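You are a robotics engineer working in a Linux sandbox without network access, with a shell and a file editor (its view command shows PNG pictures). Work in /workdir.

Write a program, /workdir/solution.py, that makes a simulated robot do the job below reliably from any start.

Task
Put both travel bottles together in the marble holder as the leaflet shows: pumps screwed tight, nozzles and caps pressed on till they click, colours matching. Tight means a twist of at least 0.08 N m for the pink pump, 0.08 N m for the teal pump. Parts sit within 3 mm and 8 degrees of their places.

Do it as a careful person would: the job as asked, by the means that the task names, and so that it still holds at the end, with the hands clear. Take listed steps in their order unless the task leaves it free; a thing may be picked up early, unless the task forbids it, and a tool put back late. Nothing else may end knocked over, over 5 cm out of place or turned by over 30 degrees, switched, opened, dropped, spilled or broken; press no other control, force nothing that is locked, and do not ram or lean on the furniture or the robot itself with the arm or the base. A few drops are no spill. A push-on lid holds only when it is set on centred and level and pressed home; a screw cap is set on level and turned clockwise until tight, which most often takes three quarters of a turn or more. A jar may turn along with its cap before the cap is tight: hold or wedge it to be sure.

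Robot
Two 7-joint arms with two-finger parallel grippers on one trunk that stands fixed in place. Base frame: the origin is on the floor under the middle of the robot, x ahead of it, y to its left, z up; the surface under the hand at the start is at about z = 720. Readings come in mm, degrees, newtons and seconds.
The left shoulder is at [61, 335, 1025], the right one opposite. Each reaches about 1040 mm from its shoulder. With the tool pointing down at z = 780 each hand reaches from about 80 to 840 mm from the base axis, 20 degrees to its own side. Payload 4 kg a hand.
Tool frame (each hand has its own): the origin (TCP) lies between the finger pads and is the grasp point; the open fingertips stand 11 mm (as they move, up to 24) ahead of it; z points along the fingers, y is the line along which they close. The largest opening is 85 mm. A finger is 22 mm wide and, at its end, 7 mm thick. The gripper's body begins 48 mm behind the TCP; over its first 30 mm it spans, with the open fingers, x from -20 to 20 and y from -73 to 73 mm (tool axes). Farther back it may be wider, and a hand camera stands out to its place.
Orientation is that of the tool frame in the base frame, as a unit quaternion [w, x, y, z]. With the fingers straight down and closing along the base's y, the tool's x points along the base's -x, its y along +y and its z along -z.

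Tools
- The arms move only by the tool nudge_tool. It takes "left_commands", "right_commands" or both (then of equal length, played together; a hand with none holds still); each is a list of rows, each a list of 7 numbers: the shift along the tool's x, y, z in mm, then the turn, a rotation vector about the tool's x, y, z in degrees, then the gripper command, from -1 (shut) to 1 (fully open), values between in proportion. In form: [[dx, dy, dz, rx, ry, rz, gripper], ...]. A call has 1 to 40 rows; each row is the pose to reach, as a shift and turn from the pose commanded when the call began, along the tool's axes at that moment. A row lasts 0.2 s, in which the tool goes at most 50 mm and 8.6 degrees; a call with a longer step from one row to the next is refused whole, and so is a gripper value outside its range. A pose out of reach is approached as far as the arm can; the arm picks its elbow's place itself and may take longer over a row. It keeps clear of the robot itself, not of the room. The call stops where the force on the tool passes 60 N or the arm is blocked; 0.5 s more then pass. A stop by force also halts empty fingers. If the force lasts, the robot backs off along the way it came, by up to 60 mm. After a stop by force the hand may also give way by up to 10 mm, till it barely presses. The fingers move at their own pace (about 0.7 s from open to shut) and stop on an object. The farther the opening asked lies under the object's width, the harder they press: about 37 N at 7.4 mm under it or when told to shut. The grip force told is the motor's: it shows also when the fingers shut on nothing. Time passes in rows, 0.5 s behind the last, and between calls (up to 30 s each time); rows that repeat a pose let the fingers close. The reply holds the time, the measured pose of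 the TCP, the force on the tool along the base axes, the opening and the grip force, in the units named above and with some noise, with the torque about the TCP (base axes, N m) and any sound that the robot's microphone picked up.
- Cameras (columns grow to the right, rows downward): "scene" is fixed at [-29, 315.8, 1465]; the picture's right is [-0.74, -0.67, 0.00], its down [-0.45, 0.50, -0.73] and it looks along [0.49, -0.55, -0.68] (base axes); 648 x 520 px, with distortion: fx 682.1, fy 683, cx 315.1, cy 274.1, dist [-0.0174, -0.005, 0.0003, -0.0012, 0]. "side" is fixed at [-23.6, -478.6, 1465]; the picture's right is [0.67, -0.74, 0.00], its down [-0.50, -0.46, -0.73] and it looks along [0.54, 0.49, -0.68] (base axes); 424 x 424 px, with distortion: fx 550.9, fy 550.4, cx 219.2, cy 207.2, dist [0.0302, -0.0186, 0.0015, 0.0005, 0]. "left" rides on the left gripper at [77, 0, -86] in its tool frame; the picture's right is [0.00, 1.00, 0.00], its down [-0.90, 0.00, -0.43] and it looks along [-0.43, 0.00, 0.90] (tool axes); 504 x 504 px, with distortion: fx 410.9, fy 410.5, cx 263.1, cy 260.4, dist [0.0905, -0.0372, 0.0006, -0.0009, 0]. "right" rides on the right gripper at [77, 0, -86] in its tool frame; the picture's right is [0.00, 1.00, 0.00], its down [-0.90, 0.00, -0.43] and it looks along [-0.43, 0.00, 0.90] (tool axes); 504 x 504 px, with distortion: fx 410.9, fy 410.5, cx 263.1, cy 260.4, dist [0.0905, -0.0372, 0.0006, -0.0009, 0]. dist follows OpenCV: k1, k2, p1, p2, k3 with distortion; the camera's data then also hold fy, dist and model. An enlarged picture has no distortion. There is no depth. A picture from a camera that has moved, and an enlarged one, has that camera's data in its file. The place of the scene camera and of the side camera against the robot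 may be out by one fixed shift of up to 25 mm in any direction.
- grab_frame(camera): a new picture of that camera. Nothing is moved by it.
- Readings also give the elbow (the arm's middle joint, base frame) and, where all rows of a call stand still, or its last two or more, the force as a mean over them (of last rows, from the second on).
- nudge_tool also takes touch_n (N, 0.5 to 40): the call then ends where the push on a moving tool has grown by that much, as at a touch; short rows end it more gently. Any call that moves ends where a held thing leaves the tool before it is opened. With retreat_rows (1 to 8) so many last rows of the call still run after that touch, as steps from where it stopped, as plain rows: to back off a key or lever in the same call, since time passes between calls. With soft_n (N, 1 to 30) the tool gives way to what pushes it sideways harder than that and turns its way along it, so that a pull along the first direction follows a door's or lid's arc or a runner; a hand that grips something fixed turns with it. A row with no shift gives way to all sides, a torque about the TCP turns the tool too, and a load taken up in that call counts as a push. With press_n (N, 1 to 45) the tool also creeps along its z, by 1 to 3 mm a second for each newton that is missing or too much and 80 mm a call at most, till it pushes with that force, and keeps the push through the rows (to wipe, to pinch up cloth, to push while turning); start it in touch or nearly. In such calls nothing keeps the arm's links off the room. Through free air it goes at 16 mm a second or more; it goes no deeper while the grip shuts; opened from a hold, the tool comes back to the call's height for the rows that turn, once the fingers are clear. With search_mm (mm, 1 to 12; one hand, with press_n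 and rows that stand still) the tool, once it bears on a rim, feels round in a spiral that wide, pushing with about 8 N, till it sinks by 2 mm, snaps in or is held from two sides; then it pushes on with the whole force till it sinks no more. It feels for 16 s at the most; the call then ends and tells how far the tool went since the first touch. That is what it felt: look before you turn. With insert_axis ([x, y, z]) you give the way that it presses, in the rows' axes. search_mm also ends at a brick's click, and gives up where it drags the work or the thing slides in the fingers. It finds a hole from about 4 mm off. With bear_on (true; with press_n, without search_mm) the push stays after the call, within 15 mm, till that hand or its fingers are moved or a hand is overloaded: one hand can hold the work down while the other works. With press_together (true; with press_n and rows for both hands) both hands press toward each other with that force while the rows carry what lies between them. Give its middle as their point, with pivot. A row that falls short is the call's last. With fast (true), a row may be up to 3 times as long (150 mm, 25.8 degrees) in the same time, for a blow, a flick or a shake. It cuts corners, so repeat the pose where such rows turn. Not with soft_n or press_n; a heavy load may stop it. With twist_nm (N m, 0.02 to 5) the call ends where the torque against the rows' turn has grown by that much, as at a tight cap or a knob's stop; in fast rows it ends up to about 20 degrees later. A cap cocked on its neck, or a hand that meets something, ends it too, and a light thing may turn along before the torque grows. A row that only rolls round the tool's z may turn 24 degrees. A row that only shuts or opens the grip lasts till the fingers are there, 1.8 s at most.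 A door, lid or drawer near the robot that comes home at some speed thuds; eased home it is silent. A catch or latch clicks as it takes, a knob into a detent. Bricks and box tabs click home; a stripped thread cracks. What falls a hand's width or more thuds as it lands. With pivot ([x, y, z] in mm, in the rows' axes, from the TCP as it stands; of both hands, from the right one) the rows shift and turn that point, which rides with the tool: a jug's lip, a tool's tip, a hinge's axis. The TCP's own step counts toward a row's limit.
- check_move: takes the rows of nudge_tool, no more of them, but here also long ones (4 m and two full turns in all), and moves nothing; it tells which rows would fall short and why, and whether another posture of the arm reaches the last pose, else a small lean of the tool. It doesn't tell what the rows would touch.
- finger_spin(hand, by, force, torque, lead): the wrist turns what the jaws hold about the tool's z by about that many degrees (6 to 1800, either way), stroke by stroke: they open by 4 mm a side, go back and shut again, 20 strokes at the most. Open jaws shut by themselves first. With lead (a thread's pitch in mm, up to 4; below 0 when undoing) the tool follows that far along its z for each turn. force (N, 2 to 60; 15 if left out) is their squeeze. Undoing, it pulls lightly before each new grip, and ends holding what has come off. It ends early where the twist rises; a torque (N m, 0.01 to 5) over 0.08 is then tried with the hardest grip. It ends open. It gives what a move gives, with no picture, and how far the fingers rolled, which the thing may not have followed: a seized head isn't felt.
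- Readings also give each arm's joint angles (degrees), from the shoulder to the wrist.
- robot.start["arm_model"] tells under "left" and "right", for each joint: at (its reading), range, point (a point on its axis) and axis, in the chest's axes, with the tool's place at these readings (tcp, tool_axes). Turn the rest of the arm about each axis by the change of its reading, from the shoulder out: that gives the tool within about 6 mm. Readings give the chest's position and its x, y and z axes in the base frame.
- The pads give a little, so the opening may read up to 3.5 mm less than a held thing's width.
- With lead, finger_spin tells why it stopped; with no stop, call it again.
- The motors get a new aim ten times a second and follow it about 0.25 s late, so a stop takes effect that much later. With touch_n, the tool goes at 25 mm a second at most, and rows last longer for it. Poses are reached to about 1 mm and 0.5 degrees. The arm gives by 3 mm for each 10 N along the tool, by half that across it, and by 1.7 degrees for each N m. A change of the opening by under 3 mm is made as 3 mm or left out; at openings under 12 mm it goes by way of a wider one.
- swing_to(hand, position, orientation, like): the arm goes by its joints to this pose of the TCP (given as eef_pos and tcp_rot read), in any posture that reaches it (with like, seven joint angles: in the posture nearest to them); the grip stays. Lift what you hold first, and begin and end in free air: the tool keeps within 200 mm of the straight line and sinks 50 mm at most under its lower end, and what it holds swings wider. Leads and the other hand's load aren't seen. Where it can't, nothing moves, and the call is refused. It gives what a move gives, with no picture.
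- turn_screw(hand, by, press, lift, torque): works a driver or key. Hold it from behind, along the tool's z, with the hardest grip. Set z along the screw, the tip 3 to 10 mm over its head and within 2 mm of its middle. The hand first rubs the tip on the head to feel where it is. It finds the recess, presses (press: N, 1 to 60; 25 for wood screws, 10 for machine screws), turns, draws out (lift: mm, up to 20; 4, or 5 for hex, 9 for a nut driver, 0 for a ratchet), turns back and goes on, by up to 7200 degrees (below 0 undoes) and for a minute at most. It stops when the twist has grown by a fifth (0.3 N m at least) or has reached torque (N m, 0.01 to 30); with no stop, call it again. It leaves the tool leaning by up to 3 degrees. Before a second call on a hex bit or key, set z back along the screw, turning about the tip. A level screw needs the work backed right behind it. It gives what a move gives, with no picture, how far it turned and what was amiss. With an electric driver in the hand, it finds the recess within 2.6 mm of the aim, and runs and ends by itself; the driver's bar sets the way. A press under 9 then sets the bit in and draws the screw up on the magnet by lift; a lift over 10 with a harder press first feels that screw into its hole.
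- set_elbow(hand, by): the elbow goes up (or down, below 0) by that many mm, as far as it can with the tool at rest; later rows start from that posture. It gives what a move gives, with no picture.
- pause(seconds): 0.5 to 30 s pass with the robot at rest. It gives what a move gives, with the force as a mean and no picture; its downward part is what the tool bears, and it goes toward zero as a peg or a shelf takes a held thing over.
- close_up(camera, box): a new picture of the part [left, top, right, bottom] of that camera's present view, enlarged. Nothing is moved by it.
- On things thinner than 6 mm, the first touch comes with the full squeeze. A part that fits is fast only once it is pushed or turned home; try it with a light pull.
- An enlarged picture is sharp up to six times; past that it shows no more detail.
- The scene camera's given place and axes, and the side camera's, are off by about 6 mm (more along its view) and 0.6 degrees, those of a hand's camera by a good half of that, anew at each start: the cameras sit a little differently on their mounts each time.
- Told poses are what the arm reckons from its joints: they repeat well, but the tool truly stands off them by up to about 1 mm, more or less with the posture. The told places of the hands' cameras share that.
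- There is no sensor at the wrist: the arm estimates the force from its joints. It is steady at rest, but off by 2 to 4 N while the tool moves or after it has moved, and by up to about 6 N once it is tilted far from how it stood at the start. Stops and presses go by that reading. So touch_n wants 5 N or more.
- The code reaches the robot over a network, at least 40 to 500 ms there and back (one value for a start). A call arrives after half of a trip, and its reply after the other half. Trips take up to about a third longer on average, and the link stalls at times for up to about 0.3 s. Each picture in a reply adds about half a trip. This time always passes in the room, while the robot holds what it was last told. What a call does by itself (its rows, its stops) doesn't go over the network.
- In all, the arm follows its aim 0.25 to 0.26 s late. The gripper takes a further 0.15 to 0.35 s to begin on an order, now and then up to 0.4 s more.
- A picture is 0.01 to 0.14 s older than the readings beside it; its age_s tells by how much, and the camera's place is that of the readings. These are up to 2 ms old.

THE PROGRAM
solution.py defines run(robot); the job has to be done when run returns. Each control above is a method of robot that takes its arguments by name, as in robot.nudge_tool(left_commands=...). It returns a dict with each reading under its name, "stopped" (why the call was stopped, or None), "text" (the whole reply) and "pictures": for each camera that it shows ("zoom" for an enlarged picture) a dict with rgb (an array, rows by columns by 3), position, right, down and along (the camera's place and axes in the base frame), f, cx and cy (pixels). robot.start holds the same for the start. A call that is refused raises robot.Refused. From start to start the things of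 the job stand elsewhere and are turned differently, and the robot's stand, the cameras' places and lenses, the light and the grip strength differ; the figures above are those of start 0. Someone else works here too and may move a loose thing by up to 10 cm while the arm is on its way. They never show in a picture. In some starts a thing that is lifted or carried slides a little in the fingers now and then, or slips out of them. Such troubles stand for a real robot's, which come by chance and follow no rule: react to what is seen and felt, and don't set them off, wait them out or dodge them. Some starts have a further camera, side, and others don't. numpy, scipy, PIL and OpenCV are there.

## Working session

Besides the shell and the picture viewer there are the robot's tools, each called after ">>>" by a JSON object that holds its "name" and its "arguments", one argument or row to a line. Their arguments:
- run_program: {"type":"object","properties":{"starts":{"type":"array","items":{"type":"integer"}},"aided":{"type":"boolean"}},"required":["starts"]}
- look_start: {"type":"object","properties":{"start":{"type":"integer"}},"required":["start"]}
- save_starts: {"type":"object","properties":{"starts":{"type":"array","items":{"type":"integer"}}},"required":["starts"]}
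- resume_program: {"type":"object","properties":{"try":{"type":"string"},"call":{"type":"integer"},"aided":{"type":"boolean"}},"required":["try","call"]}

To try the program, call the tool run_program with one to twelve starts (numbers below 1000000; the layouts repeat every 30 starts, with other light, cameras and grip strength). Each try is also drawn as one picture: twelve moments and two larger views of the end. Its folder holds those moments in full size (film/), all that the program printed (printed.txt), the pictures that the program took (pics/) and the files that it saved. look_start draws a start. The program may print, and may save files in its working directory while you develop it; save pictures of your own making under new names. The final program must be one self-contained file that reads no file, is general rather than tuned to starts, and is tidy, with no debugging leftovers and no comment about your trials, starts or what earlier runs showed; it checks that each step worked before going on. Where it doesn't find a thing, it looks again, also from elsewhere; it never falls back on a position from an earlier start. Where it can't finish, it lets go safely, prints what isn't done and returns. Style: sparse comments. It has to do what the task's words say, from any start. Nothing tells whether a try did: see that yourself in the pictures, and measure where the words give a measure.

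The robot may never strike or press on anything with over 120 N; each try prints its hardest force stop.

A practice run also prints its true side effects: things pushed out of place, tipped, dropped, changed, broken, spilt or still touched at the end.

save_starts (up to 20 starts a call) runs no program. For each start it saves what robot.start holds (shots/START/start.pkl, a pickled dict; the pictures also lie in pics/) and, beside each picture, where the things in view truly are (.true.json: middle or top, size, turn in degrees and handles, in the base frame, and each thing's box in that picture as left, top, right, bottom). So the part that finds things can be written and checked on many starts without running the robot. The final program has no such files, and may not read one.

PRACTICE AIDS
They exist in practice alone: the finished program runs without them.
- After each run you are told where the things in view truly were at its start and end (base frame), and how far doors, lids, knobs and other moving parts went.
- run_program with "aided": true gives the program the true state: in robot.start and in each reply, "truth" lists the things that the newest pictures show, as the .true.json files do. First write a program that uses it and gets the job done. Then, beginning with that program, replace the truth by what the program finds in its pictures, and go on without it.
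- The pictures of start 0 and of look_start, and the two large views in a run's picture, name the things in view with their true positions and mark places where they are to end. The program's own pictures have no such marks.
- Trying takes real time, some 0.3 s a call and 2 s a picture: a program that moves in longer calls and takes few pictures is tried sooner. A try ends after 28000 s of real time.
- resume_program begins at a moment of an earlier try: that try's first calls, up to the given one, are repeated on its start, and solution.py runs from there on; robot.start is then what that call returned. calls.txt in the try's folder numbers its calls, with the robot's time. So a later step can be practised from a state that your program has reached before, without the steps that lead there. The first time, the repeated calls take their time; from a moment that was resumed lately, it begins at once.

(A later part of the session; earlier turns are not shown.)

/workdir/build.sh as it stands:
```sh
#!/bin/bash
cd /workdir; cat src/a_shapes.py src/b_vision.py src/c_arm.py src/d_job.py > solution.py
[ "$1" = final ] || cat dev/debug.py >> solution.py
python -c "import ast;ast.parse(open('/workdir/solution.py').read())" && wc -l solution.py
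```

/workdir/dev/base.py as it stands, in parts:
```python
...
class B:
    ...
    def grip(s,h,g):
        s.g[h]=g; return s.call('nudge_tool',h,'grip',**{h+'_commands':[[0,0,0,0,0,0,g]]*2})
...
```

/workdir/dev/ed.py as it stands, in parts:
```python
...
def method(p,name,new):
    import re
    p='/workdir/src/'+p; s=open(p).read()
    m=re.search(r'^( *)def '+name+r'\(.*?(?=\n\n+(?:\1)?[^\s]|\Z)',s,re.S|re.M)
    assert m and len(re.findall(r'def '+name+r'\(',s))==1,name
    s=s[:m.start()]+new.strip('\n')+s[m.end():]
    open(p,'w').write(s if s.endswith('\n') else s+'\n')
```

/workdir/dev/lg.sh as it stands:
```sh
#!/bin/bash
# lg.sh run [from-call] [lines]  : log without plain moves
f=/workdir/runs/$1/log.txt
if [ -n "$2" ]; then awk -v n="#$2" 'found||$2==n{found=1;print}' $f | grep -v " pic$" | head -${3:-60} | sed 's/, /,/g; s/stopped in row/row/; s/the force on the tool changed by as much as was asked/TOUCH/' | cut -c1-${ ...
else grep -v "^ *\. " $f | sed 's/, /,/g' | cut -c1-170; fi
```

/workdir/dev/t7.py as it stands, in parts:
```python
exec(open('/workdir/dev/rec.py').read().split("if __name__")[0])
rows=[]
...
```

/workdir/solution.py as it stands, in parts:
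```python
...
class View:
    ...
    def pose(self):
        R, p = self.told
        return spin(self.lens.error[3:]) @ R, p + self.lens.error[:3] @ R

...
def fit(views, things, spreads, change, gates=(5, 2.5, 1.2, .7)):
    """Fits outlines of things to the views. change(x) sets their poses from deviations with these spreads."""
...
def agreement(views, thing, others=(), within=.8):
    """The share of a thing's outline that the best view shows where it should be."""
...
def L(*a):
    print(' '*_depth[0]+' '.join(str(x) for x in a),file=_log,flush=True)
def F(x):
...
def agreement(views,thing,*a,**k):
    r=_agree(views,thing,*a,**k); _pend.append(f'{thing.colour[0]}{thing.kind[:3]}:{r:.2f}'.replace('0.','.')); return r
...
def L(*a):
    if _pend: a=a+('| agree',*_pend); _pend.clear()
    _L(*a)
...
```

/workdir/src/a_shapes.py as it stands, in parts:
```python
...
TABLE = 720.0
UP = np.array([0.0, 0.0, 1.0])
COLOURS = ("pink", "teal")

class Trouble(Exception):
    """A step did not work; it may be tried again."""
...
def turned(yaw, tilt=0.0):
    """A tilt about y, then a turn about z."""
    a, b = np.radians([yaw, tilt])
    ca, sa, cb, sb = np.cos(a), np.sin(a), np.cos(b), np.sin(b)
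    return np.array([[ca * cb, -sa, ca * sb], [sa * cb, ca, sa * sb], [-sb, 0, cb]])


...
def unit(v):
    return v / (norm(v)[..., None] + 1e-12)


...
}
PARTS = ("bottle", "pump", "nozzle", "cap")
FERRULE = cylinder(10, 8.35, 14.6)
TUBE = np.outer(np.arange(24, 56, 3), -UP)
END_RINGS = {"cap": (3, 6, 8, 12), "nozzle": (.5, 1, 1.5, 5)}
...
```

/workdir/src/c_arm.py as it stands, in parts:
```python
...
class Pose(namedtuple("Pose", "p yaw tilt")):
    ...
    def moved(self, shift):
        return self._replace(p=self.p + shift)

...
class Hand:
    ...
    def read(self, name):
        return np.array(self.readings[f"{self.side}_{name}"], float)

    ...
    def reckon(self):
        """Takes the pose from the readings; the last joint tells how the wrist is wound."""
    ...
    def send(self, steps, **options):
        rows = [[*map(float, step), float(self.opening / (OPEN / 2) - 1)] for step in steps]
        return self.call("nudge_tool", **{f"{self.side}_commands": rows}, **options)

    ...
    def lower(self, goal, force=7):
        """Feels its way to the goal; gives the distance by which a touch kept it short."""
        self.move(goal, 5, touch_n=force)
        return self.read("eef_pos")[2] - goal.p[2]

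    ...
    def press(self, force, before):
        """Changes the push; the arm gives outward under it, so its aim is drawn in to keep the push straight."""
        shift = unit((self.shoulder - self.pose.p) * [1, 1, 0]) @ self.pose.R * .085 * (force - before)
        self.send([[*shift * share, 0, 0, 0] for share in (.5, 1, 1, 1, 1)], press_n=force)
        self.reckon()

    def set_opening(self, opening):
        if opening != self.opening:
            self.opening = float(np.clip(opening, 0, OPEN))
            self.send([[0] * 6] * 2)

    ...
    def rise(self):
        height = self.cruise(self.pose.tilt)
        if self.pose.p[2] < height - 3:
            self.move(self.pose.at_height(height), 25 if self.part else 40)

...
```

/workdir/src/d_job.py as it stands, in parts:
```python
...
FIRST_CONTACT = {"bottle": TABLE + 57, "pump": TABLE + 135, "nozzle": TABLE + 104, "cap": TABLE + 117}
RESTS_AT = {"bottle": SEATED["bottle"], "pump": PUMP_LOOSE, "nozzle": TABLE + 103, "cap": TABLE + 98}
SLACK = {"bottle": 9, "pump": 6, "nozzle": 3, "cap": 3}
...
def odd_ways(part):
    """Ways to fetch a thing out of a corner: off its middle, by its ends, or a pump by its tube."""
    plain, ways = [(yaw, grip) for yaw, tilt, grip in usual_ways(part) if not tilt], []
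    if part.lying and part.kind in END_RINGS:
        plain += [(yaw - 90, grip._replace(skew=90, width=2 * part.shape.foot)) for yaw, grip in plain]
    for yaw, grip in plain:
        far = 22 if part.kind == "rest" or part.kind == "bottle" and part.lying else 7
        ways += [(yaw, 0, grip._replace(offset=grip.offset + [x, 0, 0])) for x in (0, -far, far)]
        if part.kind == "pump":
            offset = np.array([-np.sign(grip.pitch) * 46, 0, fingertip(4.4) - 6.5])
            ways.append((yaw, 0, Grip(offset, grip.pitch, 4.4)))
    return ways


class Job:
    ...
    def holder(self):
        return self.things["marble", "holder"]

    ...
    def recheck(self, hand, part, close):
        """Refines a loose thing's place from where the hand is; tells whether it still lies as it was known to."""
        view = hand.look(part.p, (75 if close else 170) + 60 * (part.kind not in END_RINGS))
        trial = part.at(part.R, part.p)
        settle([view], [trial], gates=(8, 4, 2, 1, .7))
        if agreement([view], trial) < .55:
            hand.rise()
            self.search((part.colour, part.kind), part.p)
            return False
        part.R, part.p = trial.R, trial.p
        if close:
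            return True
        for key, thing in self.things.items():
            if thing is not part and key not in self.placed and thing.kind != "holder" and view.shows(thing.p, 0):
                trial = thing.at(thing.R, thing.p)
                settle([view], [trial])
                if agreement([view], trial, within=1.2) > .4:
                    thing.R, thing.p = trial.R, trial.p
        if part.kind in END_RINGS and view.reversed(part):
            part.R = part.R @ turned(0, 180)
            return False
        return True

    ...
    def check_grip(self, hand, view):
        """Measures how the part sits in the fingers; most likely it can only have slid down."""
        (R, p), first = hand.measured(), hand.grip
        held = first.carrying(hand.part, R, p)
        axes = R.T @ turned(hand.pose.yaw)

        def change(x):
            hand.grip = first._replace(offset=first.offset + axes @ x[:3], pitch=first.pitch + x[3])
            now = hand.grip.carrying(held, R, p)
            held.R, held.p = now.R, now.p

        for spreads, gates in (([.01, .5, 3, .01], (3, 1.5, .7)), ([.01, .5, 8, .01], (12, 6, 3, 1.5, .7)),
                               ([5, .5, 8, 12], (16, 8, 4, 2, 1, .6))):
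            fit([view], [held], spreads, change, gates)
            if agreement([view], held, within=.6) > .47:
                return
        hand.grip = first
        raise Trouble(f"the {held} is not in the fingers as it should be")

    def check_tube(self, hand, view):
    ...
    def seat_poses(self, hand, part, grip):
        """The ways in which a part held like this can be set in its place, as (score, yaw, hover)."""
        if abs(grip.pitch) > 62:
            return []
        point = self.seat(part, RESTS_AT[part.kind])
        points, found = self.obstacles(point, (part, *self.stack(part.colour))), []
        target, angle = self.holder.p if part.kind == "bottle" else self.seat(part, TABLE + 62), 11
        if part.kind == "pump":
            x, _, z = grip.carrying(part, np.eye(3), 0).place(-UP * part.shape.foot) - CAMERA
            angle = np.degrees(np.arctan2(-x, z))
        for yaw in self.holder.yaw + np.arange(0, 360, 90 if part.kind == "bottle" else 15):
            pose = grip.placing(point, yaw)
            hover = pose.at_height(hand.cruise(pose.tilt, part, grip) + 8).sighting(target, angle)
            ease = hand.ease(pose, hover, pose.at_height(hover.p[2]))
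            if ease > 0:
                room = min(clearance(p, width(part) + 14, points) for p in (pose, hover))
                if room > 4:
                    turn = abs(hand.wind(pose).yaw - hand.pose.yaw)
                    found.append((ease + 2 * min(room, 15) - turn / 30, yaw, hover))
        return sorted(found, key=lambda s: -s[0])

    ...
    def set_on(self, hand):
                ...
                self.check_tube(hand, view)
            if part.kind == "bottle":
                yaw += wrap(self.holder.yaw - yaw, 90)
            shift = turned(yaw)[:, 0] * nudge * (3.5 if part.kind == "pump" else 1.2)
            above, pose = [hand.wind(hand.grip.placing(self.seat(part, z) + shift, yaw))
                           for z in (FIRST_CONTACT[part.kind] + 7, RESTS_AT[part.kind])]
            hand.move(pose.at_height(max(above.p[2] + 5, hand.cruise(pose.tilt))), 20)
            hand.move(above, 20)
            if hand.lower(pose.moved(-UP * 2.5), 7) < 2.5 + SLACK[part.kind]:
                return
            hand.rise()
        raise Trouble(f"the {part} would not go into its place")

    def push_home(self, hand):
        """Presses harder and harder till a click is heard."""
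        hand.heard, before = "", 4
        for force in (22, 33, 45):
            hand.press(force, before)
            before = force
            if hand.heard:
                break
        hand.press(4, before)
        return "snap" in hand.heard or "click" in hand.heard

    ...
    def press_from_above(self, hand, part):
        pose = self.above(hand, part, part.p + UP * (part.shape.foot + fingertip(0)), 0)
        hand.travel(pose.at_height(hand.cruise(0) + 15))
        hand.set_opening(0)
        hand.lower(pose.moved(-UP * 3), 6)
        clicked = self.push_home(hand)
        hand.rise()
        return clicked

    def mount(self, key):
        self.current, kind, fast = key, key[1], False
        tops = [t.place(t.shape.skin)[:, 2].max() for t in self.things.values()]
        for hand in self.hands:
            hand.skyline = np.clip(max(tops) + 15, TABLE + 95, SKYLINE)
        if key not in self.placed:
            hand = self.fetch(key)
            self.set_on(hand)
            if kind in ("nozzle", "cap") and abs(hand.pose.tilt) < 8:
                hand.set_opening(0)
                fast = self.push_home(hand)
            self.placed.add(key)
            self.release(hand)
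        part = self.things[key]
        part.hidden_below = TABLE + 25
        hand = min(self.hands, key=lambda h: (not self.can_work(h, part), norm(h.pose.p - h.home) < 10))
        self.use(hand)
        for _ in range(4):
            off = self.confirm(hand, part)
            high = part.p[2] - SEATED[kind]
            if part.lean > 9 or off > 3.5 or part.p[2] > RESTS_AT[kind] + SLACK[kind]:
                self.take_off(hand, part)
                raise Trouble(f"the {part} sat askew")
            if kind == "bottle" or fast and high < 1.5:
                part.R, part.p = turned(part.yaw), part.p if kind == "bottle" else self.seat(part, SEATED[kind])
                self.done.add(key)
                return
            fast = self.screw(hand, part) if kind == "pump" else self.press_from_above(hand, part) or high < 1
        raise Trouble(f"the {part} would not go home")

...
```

```bash
cd /workdir; cat > /tmp/e.py <<'E'
import sys; sys.path.insert(0,'/workdir/dev'); from ed import *
sub('src/a_shapes.py',[('UP = np.array([0.0, 0.0, 1.0])\n','UP, LEVEL = np.array([0.0, 0.0, 1.0]), np.array([1.0, 1.0, 0.0])\n'),
 ('PARTS = ("bottle", "pump", "nozzle", "cap")\n','PARTS = ("bottle", "pump", "nozzle", "cap")\nPUSH_FITS = ("nozzle", "cap")\n')])
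method('src/c_arm.py','press','''    def press(self, force, shift=np.zeros(3), **options):
        steps = [[*shift @ self.pose.R * share, 0, 0, 0] for share in (.5, 1, 1, 1, 1)]
        self.send(steps, press_n=force, insert_axis=(-UP @ self.pose.R).tolist(), **options)
        self.reckon()

    def push(self, *forces):
        """Presses with these forces in turn till a click is heard, steering against the arm's sideways give."""
        self.heard, spot, before, total = "", self.read("eef_pos"), 4, 0
        inward = unit((self.shoulder - spot) * LEVEL)
        for force in forces:
            shift = inward * .085 * (force - before) + (spot - self.read("eef_pos")) * LEVEL
            self.press(force, shift)
            before, total = force, total + shift
            if self.heard:
                break
        self.press(4, -total)
        return "snap" in self.heard or "click" in self.heard

    def feel_round(self):
        self.press(10, search_mm=5)
        self.press(4)
''')
method('src/d_job.py','push_home','''    def push_home(self, hand):
        """Presses the held nozzle or cap on; a nozzle that doesn't sink at first has missed its stem."""
        hand.set_opening(0)
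        top = hand.read("eef_pos")[2]
        if hand.push(22):
            return True
        if hand.part.kind == "nozzle" and hand.pose.p[2] > top - 1.4:
            hand.feel_round()
        return hand.push(22, 33, 45)
''')
sub('src/d_job.py',[
('''            if hand.lower(pose.moved(-UP * 2.5), 7) < 2.5 + SLACK[part.kind]:
                return
            hand.rise()
''','''            hand.lower(pose.moved(-UP * 2.5), 7)
            enough = pose.p[2] + SLACK[part.kind]
            for _ in range(2):
                if hand.read("eef_pos")[2] > enough and part.kind != "pump":
                    hand.feel_round()
            if hand.read("eef_pos")[2] < enough:
                return
            hand.rise()
'''),
('clicked = self.push_home(hand)','clicked = hand.push(22, 33, 45, 45)'),
('''            if kind in ("nozzle", "cap") and abs(hand.pose.tilt) < 8:
                hand.set_opening(0)
                fast = self.push_home(hand)
''','''            fast = kind in PUSH_FITS and self.push_home(hand)
'''),
('if abs(grip.pitch) > 62:','if abs(grip.pitch) > (8 if part.kind in PUSH_FITS else 62):'),
('''        for spreads, gates in (([.01, .5, 3, .01], (3, 1.5, .7)), ([.01, .5, 8, .01], (12, 6, 3, 1.5, .7)),
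                               ([5, .5, 8, 12], (16, 8, 4, 2, 1, .6))):
            fit([view], [held], spreads, change, gates)
            if agreement([view], held, within=.6) > .47:
                return
        hand.grip = first
        raise Trouble(f"the {held} is not in the fingers as it should be")
''','''        results = [(.3, first)]
        for spreads, gates, handicap in (([.01, .5, 3, .01], (3, 1.5, .7), 0),
                                         ([.01, .5, 8, .01], (12, 6, 3, 1.5, .7), .03),
                                         ([5, .5, 8, 12], (16, 8, 4, 2, 1, .6), .1)):
            fit([view], [held], spreads, change, gates)
            results.append((agreement([view], held, within=.6) - handicap, hand.grip))
            if results[-1][0] > .47:
                return
        hand.grip = max(results, key=lambda r: r[0])[1]
        if hand.grip is first:
            raise Trouble(f"the {held} is not in the fingers as it should be")
'''),
('if part.lying and part.kind in END_RINGS:','if part.lying and part.kind in PUSH_FITS:'),
('60 * (part.kind not in END_RINGS)','60 * (part.kind not in PUSH_FITS)'),
('if part.kind in END_RINGS and view','if part.kind in PUSH_FITS and view'),
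])
E
python /tmp/e.py; cat > dev/scen2.py <<'E'

_sp=Job.seat
_bias={}
_so=Job.set_on
def _set_on(self,hand):
    k=(hand.part.colour,hand.part.kind)
    if k not in _bias:
        a=np.random.default_rng(int(self.holder.p[0]*7)+len(_bias)).uniform(0,360)
        _bias[k]=turned(a)[:,0]*{'bottle':(3,4.5),'pump':(0,0),'nozzle':(2,3.2),'cap':(2.3,3.6)}[k[1]][k[0]=='teal']
        L('BIAS',F(_bias[k]))
        Job.seat=lambda s,p,z:_sp(s,p,z)+(_bias[k] if z in (FIRST_CONTACT[p.kind]+7,RESTS_AT[p.kind]) else 0)
    try: return _so(self,hand)
    finally: Job.seat=_sp
Job.set_on=_set_on
E
./build.sh; cat dev/scen2.py >> solution.py
```

```text
1624 solution.py
Traceback (most recent call last):
  File "/tmp/e.py", line 4, in <module>
    method('src/c_arm.py','press','''    def press(self, force, shift=np.zeros(3), **options):
    ~~~~~~^^^^^^^^^^^^^^^^^^^^^^^^^^^^^^^^^^^^^^^^^^^^^^^^^^^^^^^^^^^^^^^^^^^^^^^^^^^^^^^^^^^^
            steps = [[*shift @ self.pose.R * share, 0, 0, 0] for share in (.5, 1, 1, 1, 1)]
            ^^^^^^^^^^^^^^^^^^^^^^^^^^^^^^^^^^^^^^^^^^^^^^^^^^^^^^^^^^^^^^^^^^^^^^^^^^^^^^^
    ...<18 lines>...
            self.press(4)
            ^^^^^^^^^^^^^
    ''')
    ^^^^
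  File "/workdir/dev/ed.py", line 10, in method
    p='/workdir/src/'+p; s=open(p).read()
                           ~~~~^^^
FileNotFoundError: [Errno 2] No such file or directory: '/workdir/src/src/c_arm.py'
```

>>> {"name": "run_program", "arguments": {
  "starts": [5,8,19,24]
}}

```text
start 5: the program ran to its end; ended at 2655 s after 1492 calls; force stops 1, the hardest at 75 N; side effects: ts teal nozzle on the floor; picture: runs/022_start5/film.png
truly, at the start (base frame, mm): marble bottle holder middle [287.0, -56.0, 734.0], turned 164.0 degrees; pink travel bottle middle [407.0, -146.0, 755.0], turned 60.0 degrees; teal travel bottle middle [504.0, 8.0, 755.0], turned -175.0 degrees; pink pump middle [475.0, 112.0, 734.0], turned 161.0 degrees; pink nozzle middle [611.0, -30.0, 727.0], turned -124.0 degrees; pink bottle cap middle [455.0, -217.0, 733.0], turned 36.0 degrees; teal pump middle [524.0, -156.0, 734.0], turned 12.0 degrees; teal nozzle middle [404.0, 54.0, 727.0], turned -120.0 degrees; teal bottle cap middle [418.0, -24.0, 733.0], turned 51.0 degrees; opal globe middle [456.0, -347.0, 741.0], turned 180.0 degrees; opal globe middle [529.0, -347.0, 741.0], turned 180.0 degrees; opal globe middle [383.0, -347.0, 741.0], turned 180.0 degrees; pump rest middle [521.0, -113.0, 749.0], turned -89.0 degrees; led module middle [298.0, -400.0, 735.0], turned 180.0 degrees; vanity mirror middle [458.0, -515.0, 738.0], turned -90.0 degrees; led module middle [298.0, -447.0, 735.0], turned 180.0 degrees
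truly, at the end (base frame, mm): marble bottle holder middle [287.0, -53.0, 734.0], turned 162.0 degrees; pink travel bottle middle [326.0, -66.0, 762.0], turned 72.0 degrees; teal travel bottle middle [250.0, -40.0, 763.0], turned 162.0 degrees; pink pump middle [326.0, -66.0, 777.0], turned 132.0 degrees; pink nozzle middle [323.0, -92.0, 755.0], turned 99.0 degrees; pink bottle cap middle [455.0, -217.0, 733.0], turned 36.0 degrees; teal pump middle [250.0, -40.0, 777.0], turned -109.0 degrees; teal nozzle middle [232.0, 73.0, 8.0], turned 143.0 degrees; teal bottle cap middle [418.0, -24.0, 733.0], turned 51.0 degrees; led module middle [298.0, -494.0, 735.0], turned 180.0 degrees; led module middle [298.0, -447.0, 735.0], turned 180.0 degrees; led module middle [298.0, -541.0, 735.0], turned 180.0 degrees; led module middle [298.0, -400.0, 735.0], turned 180.0 degrees; led module middle [298.0, -588.0, 735.0], turned 180.0 degrees; opal globe middle [383.0, -347.0, 741.0], turned 180.0 degrees; vanity mirror middle [458.0, -515.0, 738.0], turned -90.0 degrees
Retrying: the pink bottle would not go into its place
Retrying: the teal bottle would not go into its place
Retrying: the pink nozzle is not in sight
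Retrying: the pink nozzle is not in sight
Retrying: the pink nozzle is not in sight
Retrying: the pink nozzle is not in sight
Retrying: the pink nozzle is not in sight
Retrying: the pink nozzle is not in sight
Retrying: the pink nozzle is not in sight
Retrying: the teal nozzle is not in sight
Retrying: the teal nozzle would not go home
Retrying: the teal nozzle is not in sight
Retrying: the teal nozzle is not in sight
Retrying: the teal nozzle is not in sight
Retrying: the teal nozzle is not in sight
Retrying: the teal nozzle is not in sight
Not done: pink nozzle, teal nozzle, pink cap, teal cap

start 8: the program ran to its end; ended at 1146 s after 486 calls; force stops 0; side effects: none; picture: runs/022_start8/film.png
truly, at the start (base frame, mm): marble bottle holder middle [459.0, -5.0, 734.0], turned 95.0 degrees; pink travel bottle middle [586.0, -125.0, 755.0], turned -98.0 degrees; teal travel bottle middle [486.0, 114.0, 755.0], turned -130.0 degrees; pink pump middle [580.0, -64.0, 734.0], turned -84.0 degrees; pink nozzle middle [361.0, 35.0, 727.0], turned 55.0 degrees; pink bottle cap middle [516.0, -117.0, 733.0], turned 154.0 degrees; teal pump middle [484.0, -284.0, 734.0], turned -168.0 degrees; teal nozzle middle [590.0, -15.0, 727.0], turned -69.0 degrees; teal bottle cap middle [588.0, 91.0, 733.0], turned 63.0 degrees; pump rest middle [518.0, -190.0, 749.0], turned -90.0 degrees; opal globe middle [506.0, -347.0, 741.0], turned -180.0 degrees; opal globe middle [579.0, -347.0, 741.0], turned -180.0 degrees; opal globe middle [433.0, -347.0, 741.0], turned -180.0 degrees; leaflet middle [746.0, -71.0, 853.0], turned -85.0 degrees; led module middle [348.0, -400.0, 735.0], turned -180.0 degrees; led module middle [348.0, -447.0, 735.0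], turned -180.0 degrees
truly, at the end (base frame, mm): marble bottle holder middle [459.0, -5.0, 734.0], turned 95.0 degrees; pink travel bottle middle [462.0, -45.0, 762.0], turned -86.0 degrees; teal travel bottle middle [456.0, 36.0, 762.0], turned -175.0 degrees; pink pump middle [462.0, -45.0, 777.0], turned -42.0 degrees; pink nozzle middle [462.0, -45.0, 817.0], turned 47.0 degrees; pink bottle cap middle [462.0, -45.0, 816.0], turned 161.0 degrees; teal pump middle [456.0, 36.0, 777.0], turned -175.0 degrees; teal nozzle middle [456.0, 36.0, 817.0], turned -97.0 degrees; teal bottle cap middle [456.0, 36.0, 816.0], turned 42.0 degrees; led module middle [348.0, -494.0, 735.0], turned -180.0 degrees; led module middle [348.0, -447.0, 735.0], turned -180.0 degrees; led module middle [348.0, -541.0, 735.0], turned -180.0 degrees; led module middle [348.0, -400.0, 735.0], turned -180.0 degrees; led module middle [348.0, -588.0, 735.0], turned -180.0 degrees; opal globe middle [433.0, -347.0, 741.0], turned -180.0 degrees; vanity mirror middle [508.0, -515.0, 738.0], turned -90.0 degrees
Retrying: the pink bottle would not go into its place
Retrying: the teal bottle would not go into its place
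Retrying: the right hand did not get there: out of reach
Retrying: the teal cap would not go into its place
Both bottles are put together.

start 19: the program ran to its end; ended at 1870 s after 985 calls; force stops 0; side effects: ts pink nozzle on the floor; picture: runs/022_start19/film.png
truly, at the start (base frame, mm): marble bottle holder middle [506.0, 23.0, 734.0], turned -31.0 degrees; pink travel bottle middle [379.0, 128.0, 755.0], turned 113.0 degrees; teal travel bottle middle [587.0, 131.0, 755.0], turned 21.0 degrees; pink pump middle [373.0, -144.0, 734.0], turned 101.0 degrees; pink nozzle middle [431.0, -69.0, 727.0], turned 86.0 degrees; pink bottle cap middle [624.0, -57.0, 733.0], turned 177.0 degrees; teal pump middle [564.0, -157.0, 734.0], turned -178.0 degrees; teal nozzle middle [630.0, -112.0, 727.0], turned 89.0 degrees; teal bottle cap middle [438.0, -129.0, 733.0], turned 98.0 degrees; opal globe middle [483.0, -347.0, 741.0], turned 180.0 degrees; opal globe middle [556.0, -347.0, 741.0], turned 180.0 degrees; led module middle [398.0, -400.0, 735.0], turned 180.0 degrees; pump rest middle [621.0, -194.0, 749.0], turned -91.0 degrees; opal globe middle [629.0, -347.0, 741.0], turned 180.0 degrees; led module middle [398.0, -447.0, 735.0], turned 180.0 degrees; led module middle [398.0, -494.0, 735.0], turned 180.0 degrees
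truly, at the end (base frame, mm): marble bottle holder middle [506.0, 26.0, 734.0], turned -33.0 degrees; pink travel bottle middle [473.0, 47.0, 763.0], turned 147.0 degrees; teal travel bottle middle [540.0, 4.0, 762.0], turned 57.0 degrees; pink pump middle [473.0, 47.0, 777.0], turned 102.0 degrees; pink nozzle middle [942.0, 684.0, 7.0], turned -93.0 degrees; pink bottle cap middle [624.0, -57.0, 733.0], turned 177.0 degrees; teal pump middle [540.0, 4.0, 777.0], turned 111.0 degrees; teal nozzle middle [540.0, 4.0, 816.0], turned 87.0 degrees; teal bottle cap middle [540.0, 4.0, 816.0], turned 110.0 degrees; led module middle [398.0, -494.0, 735.0], turned 180.0 degrees; led module middle [398.0, -447.0, 735.0], turned 180.0 degrees; led module middle [398.0, -541.0, 735.0], turned 180.0 degrees; led module middle [398.0, -400.0, 735.0], turned 180.0 degrees; opal globe middle [483.0, -347.0, 741.0], turned 180.0 degrees; vanity mirror middle [558.0, -515.0, 738.0], turned -90.0 degrees; opal globe middle [556.0, -347.0, 741.0], turned 180.0 degrees
Retrying: the teal bottle would not go into its place
Retrying: the pink nozzle is not in sight
Retrying: the pink nozzle is not in sight
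Retrying: the pink nozzle is not in sight
Retrying: the pink nozzle is not in sight
Retrying: the pink nozzle is not in sight
Retrying: the pink nozzle is not in sight
Retrying: the pink nozzle is not in sight
Retrying: the teal nozzle sat askew
Retrying: the teal cap would not go into its place
Not done: pink nozzle, pink cap

start 24: the program ran to its end; ended at 1306 s after 566 calls; force stops 0; side effects: none; picture: runs/022_start24/film.png
truly, at the start (base frame, mm): marble bottle holder middle [643.0, -207.0, 734.0], turned 97.0 degrees; pink travel bottle middle [694.0, 139.0, 755.0], turned 120.0 degrees; teal travel bottle middle [496.0, 87.0, 755.0], turned -85.0 degrees; pink pump middle [498.0, -98.0, 734.0], turned 18.0 degrees; pink nozzle middle [542.0, 24.0, 727.0], turned 20.0 degrees; pink bottle cap middle [838.0, 14.0, 733.0], turned 2.0 degrees; teal pump middle [613.0, -78.0, 734.0], turned 47.0 degrees; teal nozzle middle [641.0, 36.0, 727.0], turned 137.0 degrees; teal bottle cap middle [736.0, 98.0, 733.0], turned -87.0 degrees; pump rest middle [748.0, -86.0, 749.0], turned -45.0 degrees; opal globe middle [799.0, -257.0, 741.0], turned -135.0 degrees; led module middle [776.0, -355.0, 735.0], turned -135.0 degrees; opal globe middle [851.0, -206.0, 741.0], turned -135.0 degrees; led module middle [810.0, -388.0, 735.0], turned -135.0 degrees
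truly, at the end (base frame, mm): marble bottle holder middle [655.0, -203.0, 734.0], turned 80.0 degrees; pink travel bottle middle [649.0, -242.0, 762.0], turned 170.0 degrees; teal travel bottle middle [662.0, -163.0, 762.0], turned -100.0 degrees; pink pump middle [649.0, -242.0, 777.0], turned -84.0 degrees; pink nozzle middle [649.0, -242.0, 816.0], turned 10.0 degrees; pink bottle cap middle [649.0, -242.0, 816.0], turned 37.0 degrees; teal pump middle [662.0, -163.0, 777.0], turned -70.0 degrees; teal nozzle middle [662.0, -163.0, 816.0], turned 108.0 degrees; teal bottle cap middle [662.0, -163.0, 816.0], turned -34.0 degrees
Retrying: the teal bottle would not go into its place
Retrying: the teal nozzle would not go home
Retrying: the teal nozzle would not go home
Both bottles are put together.
```

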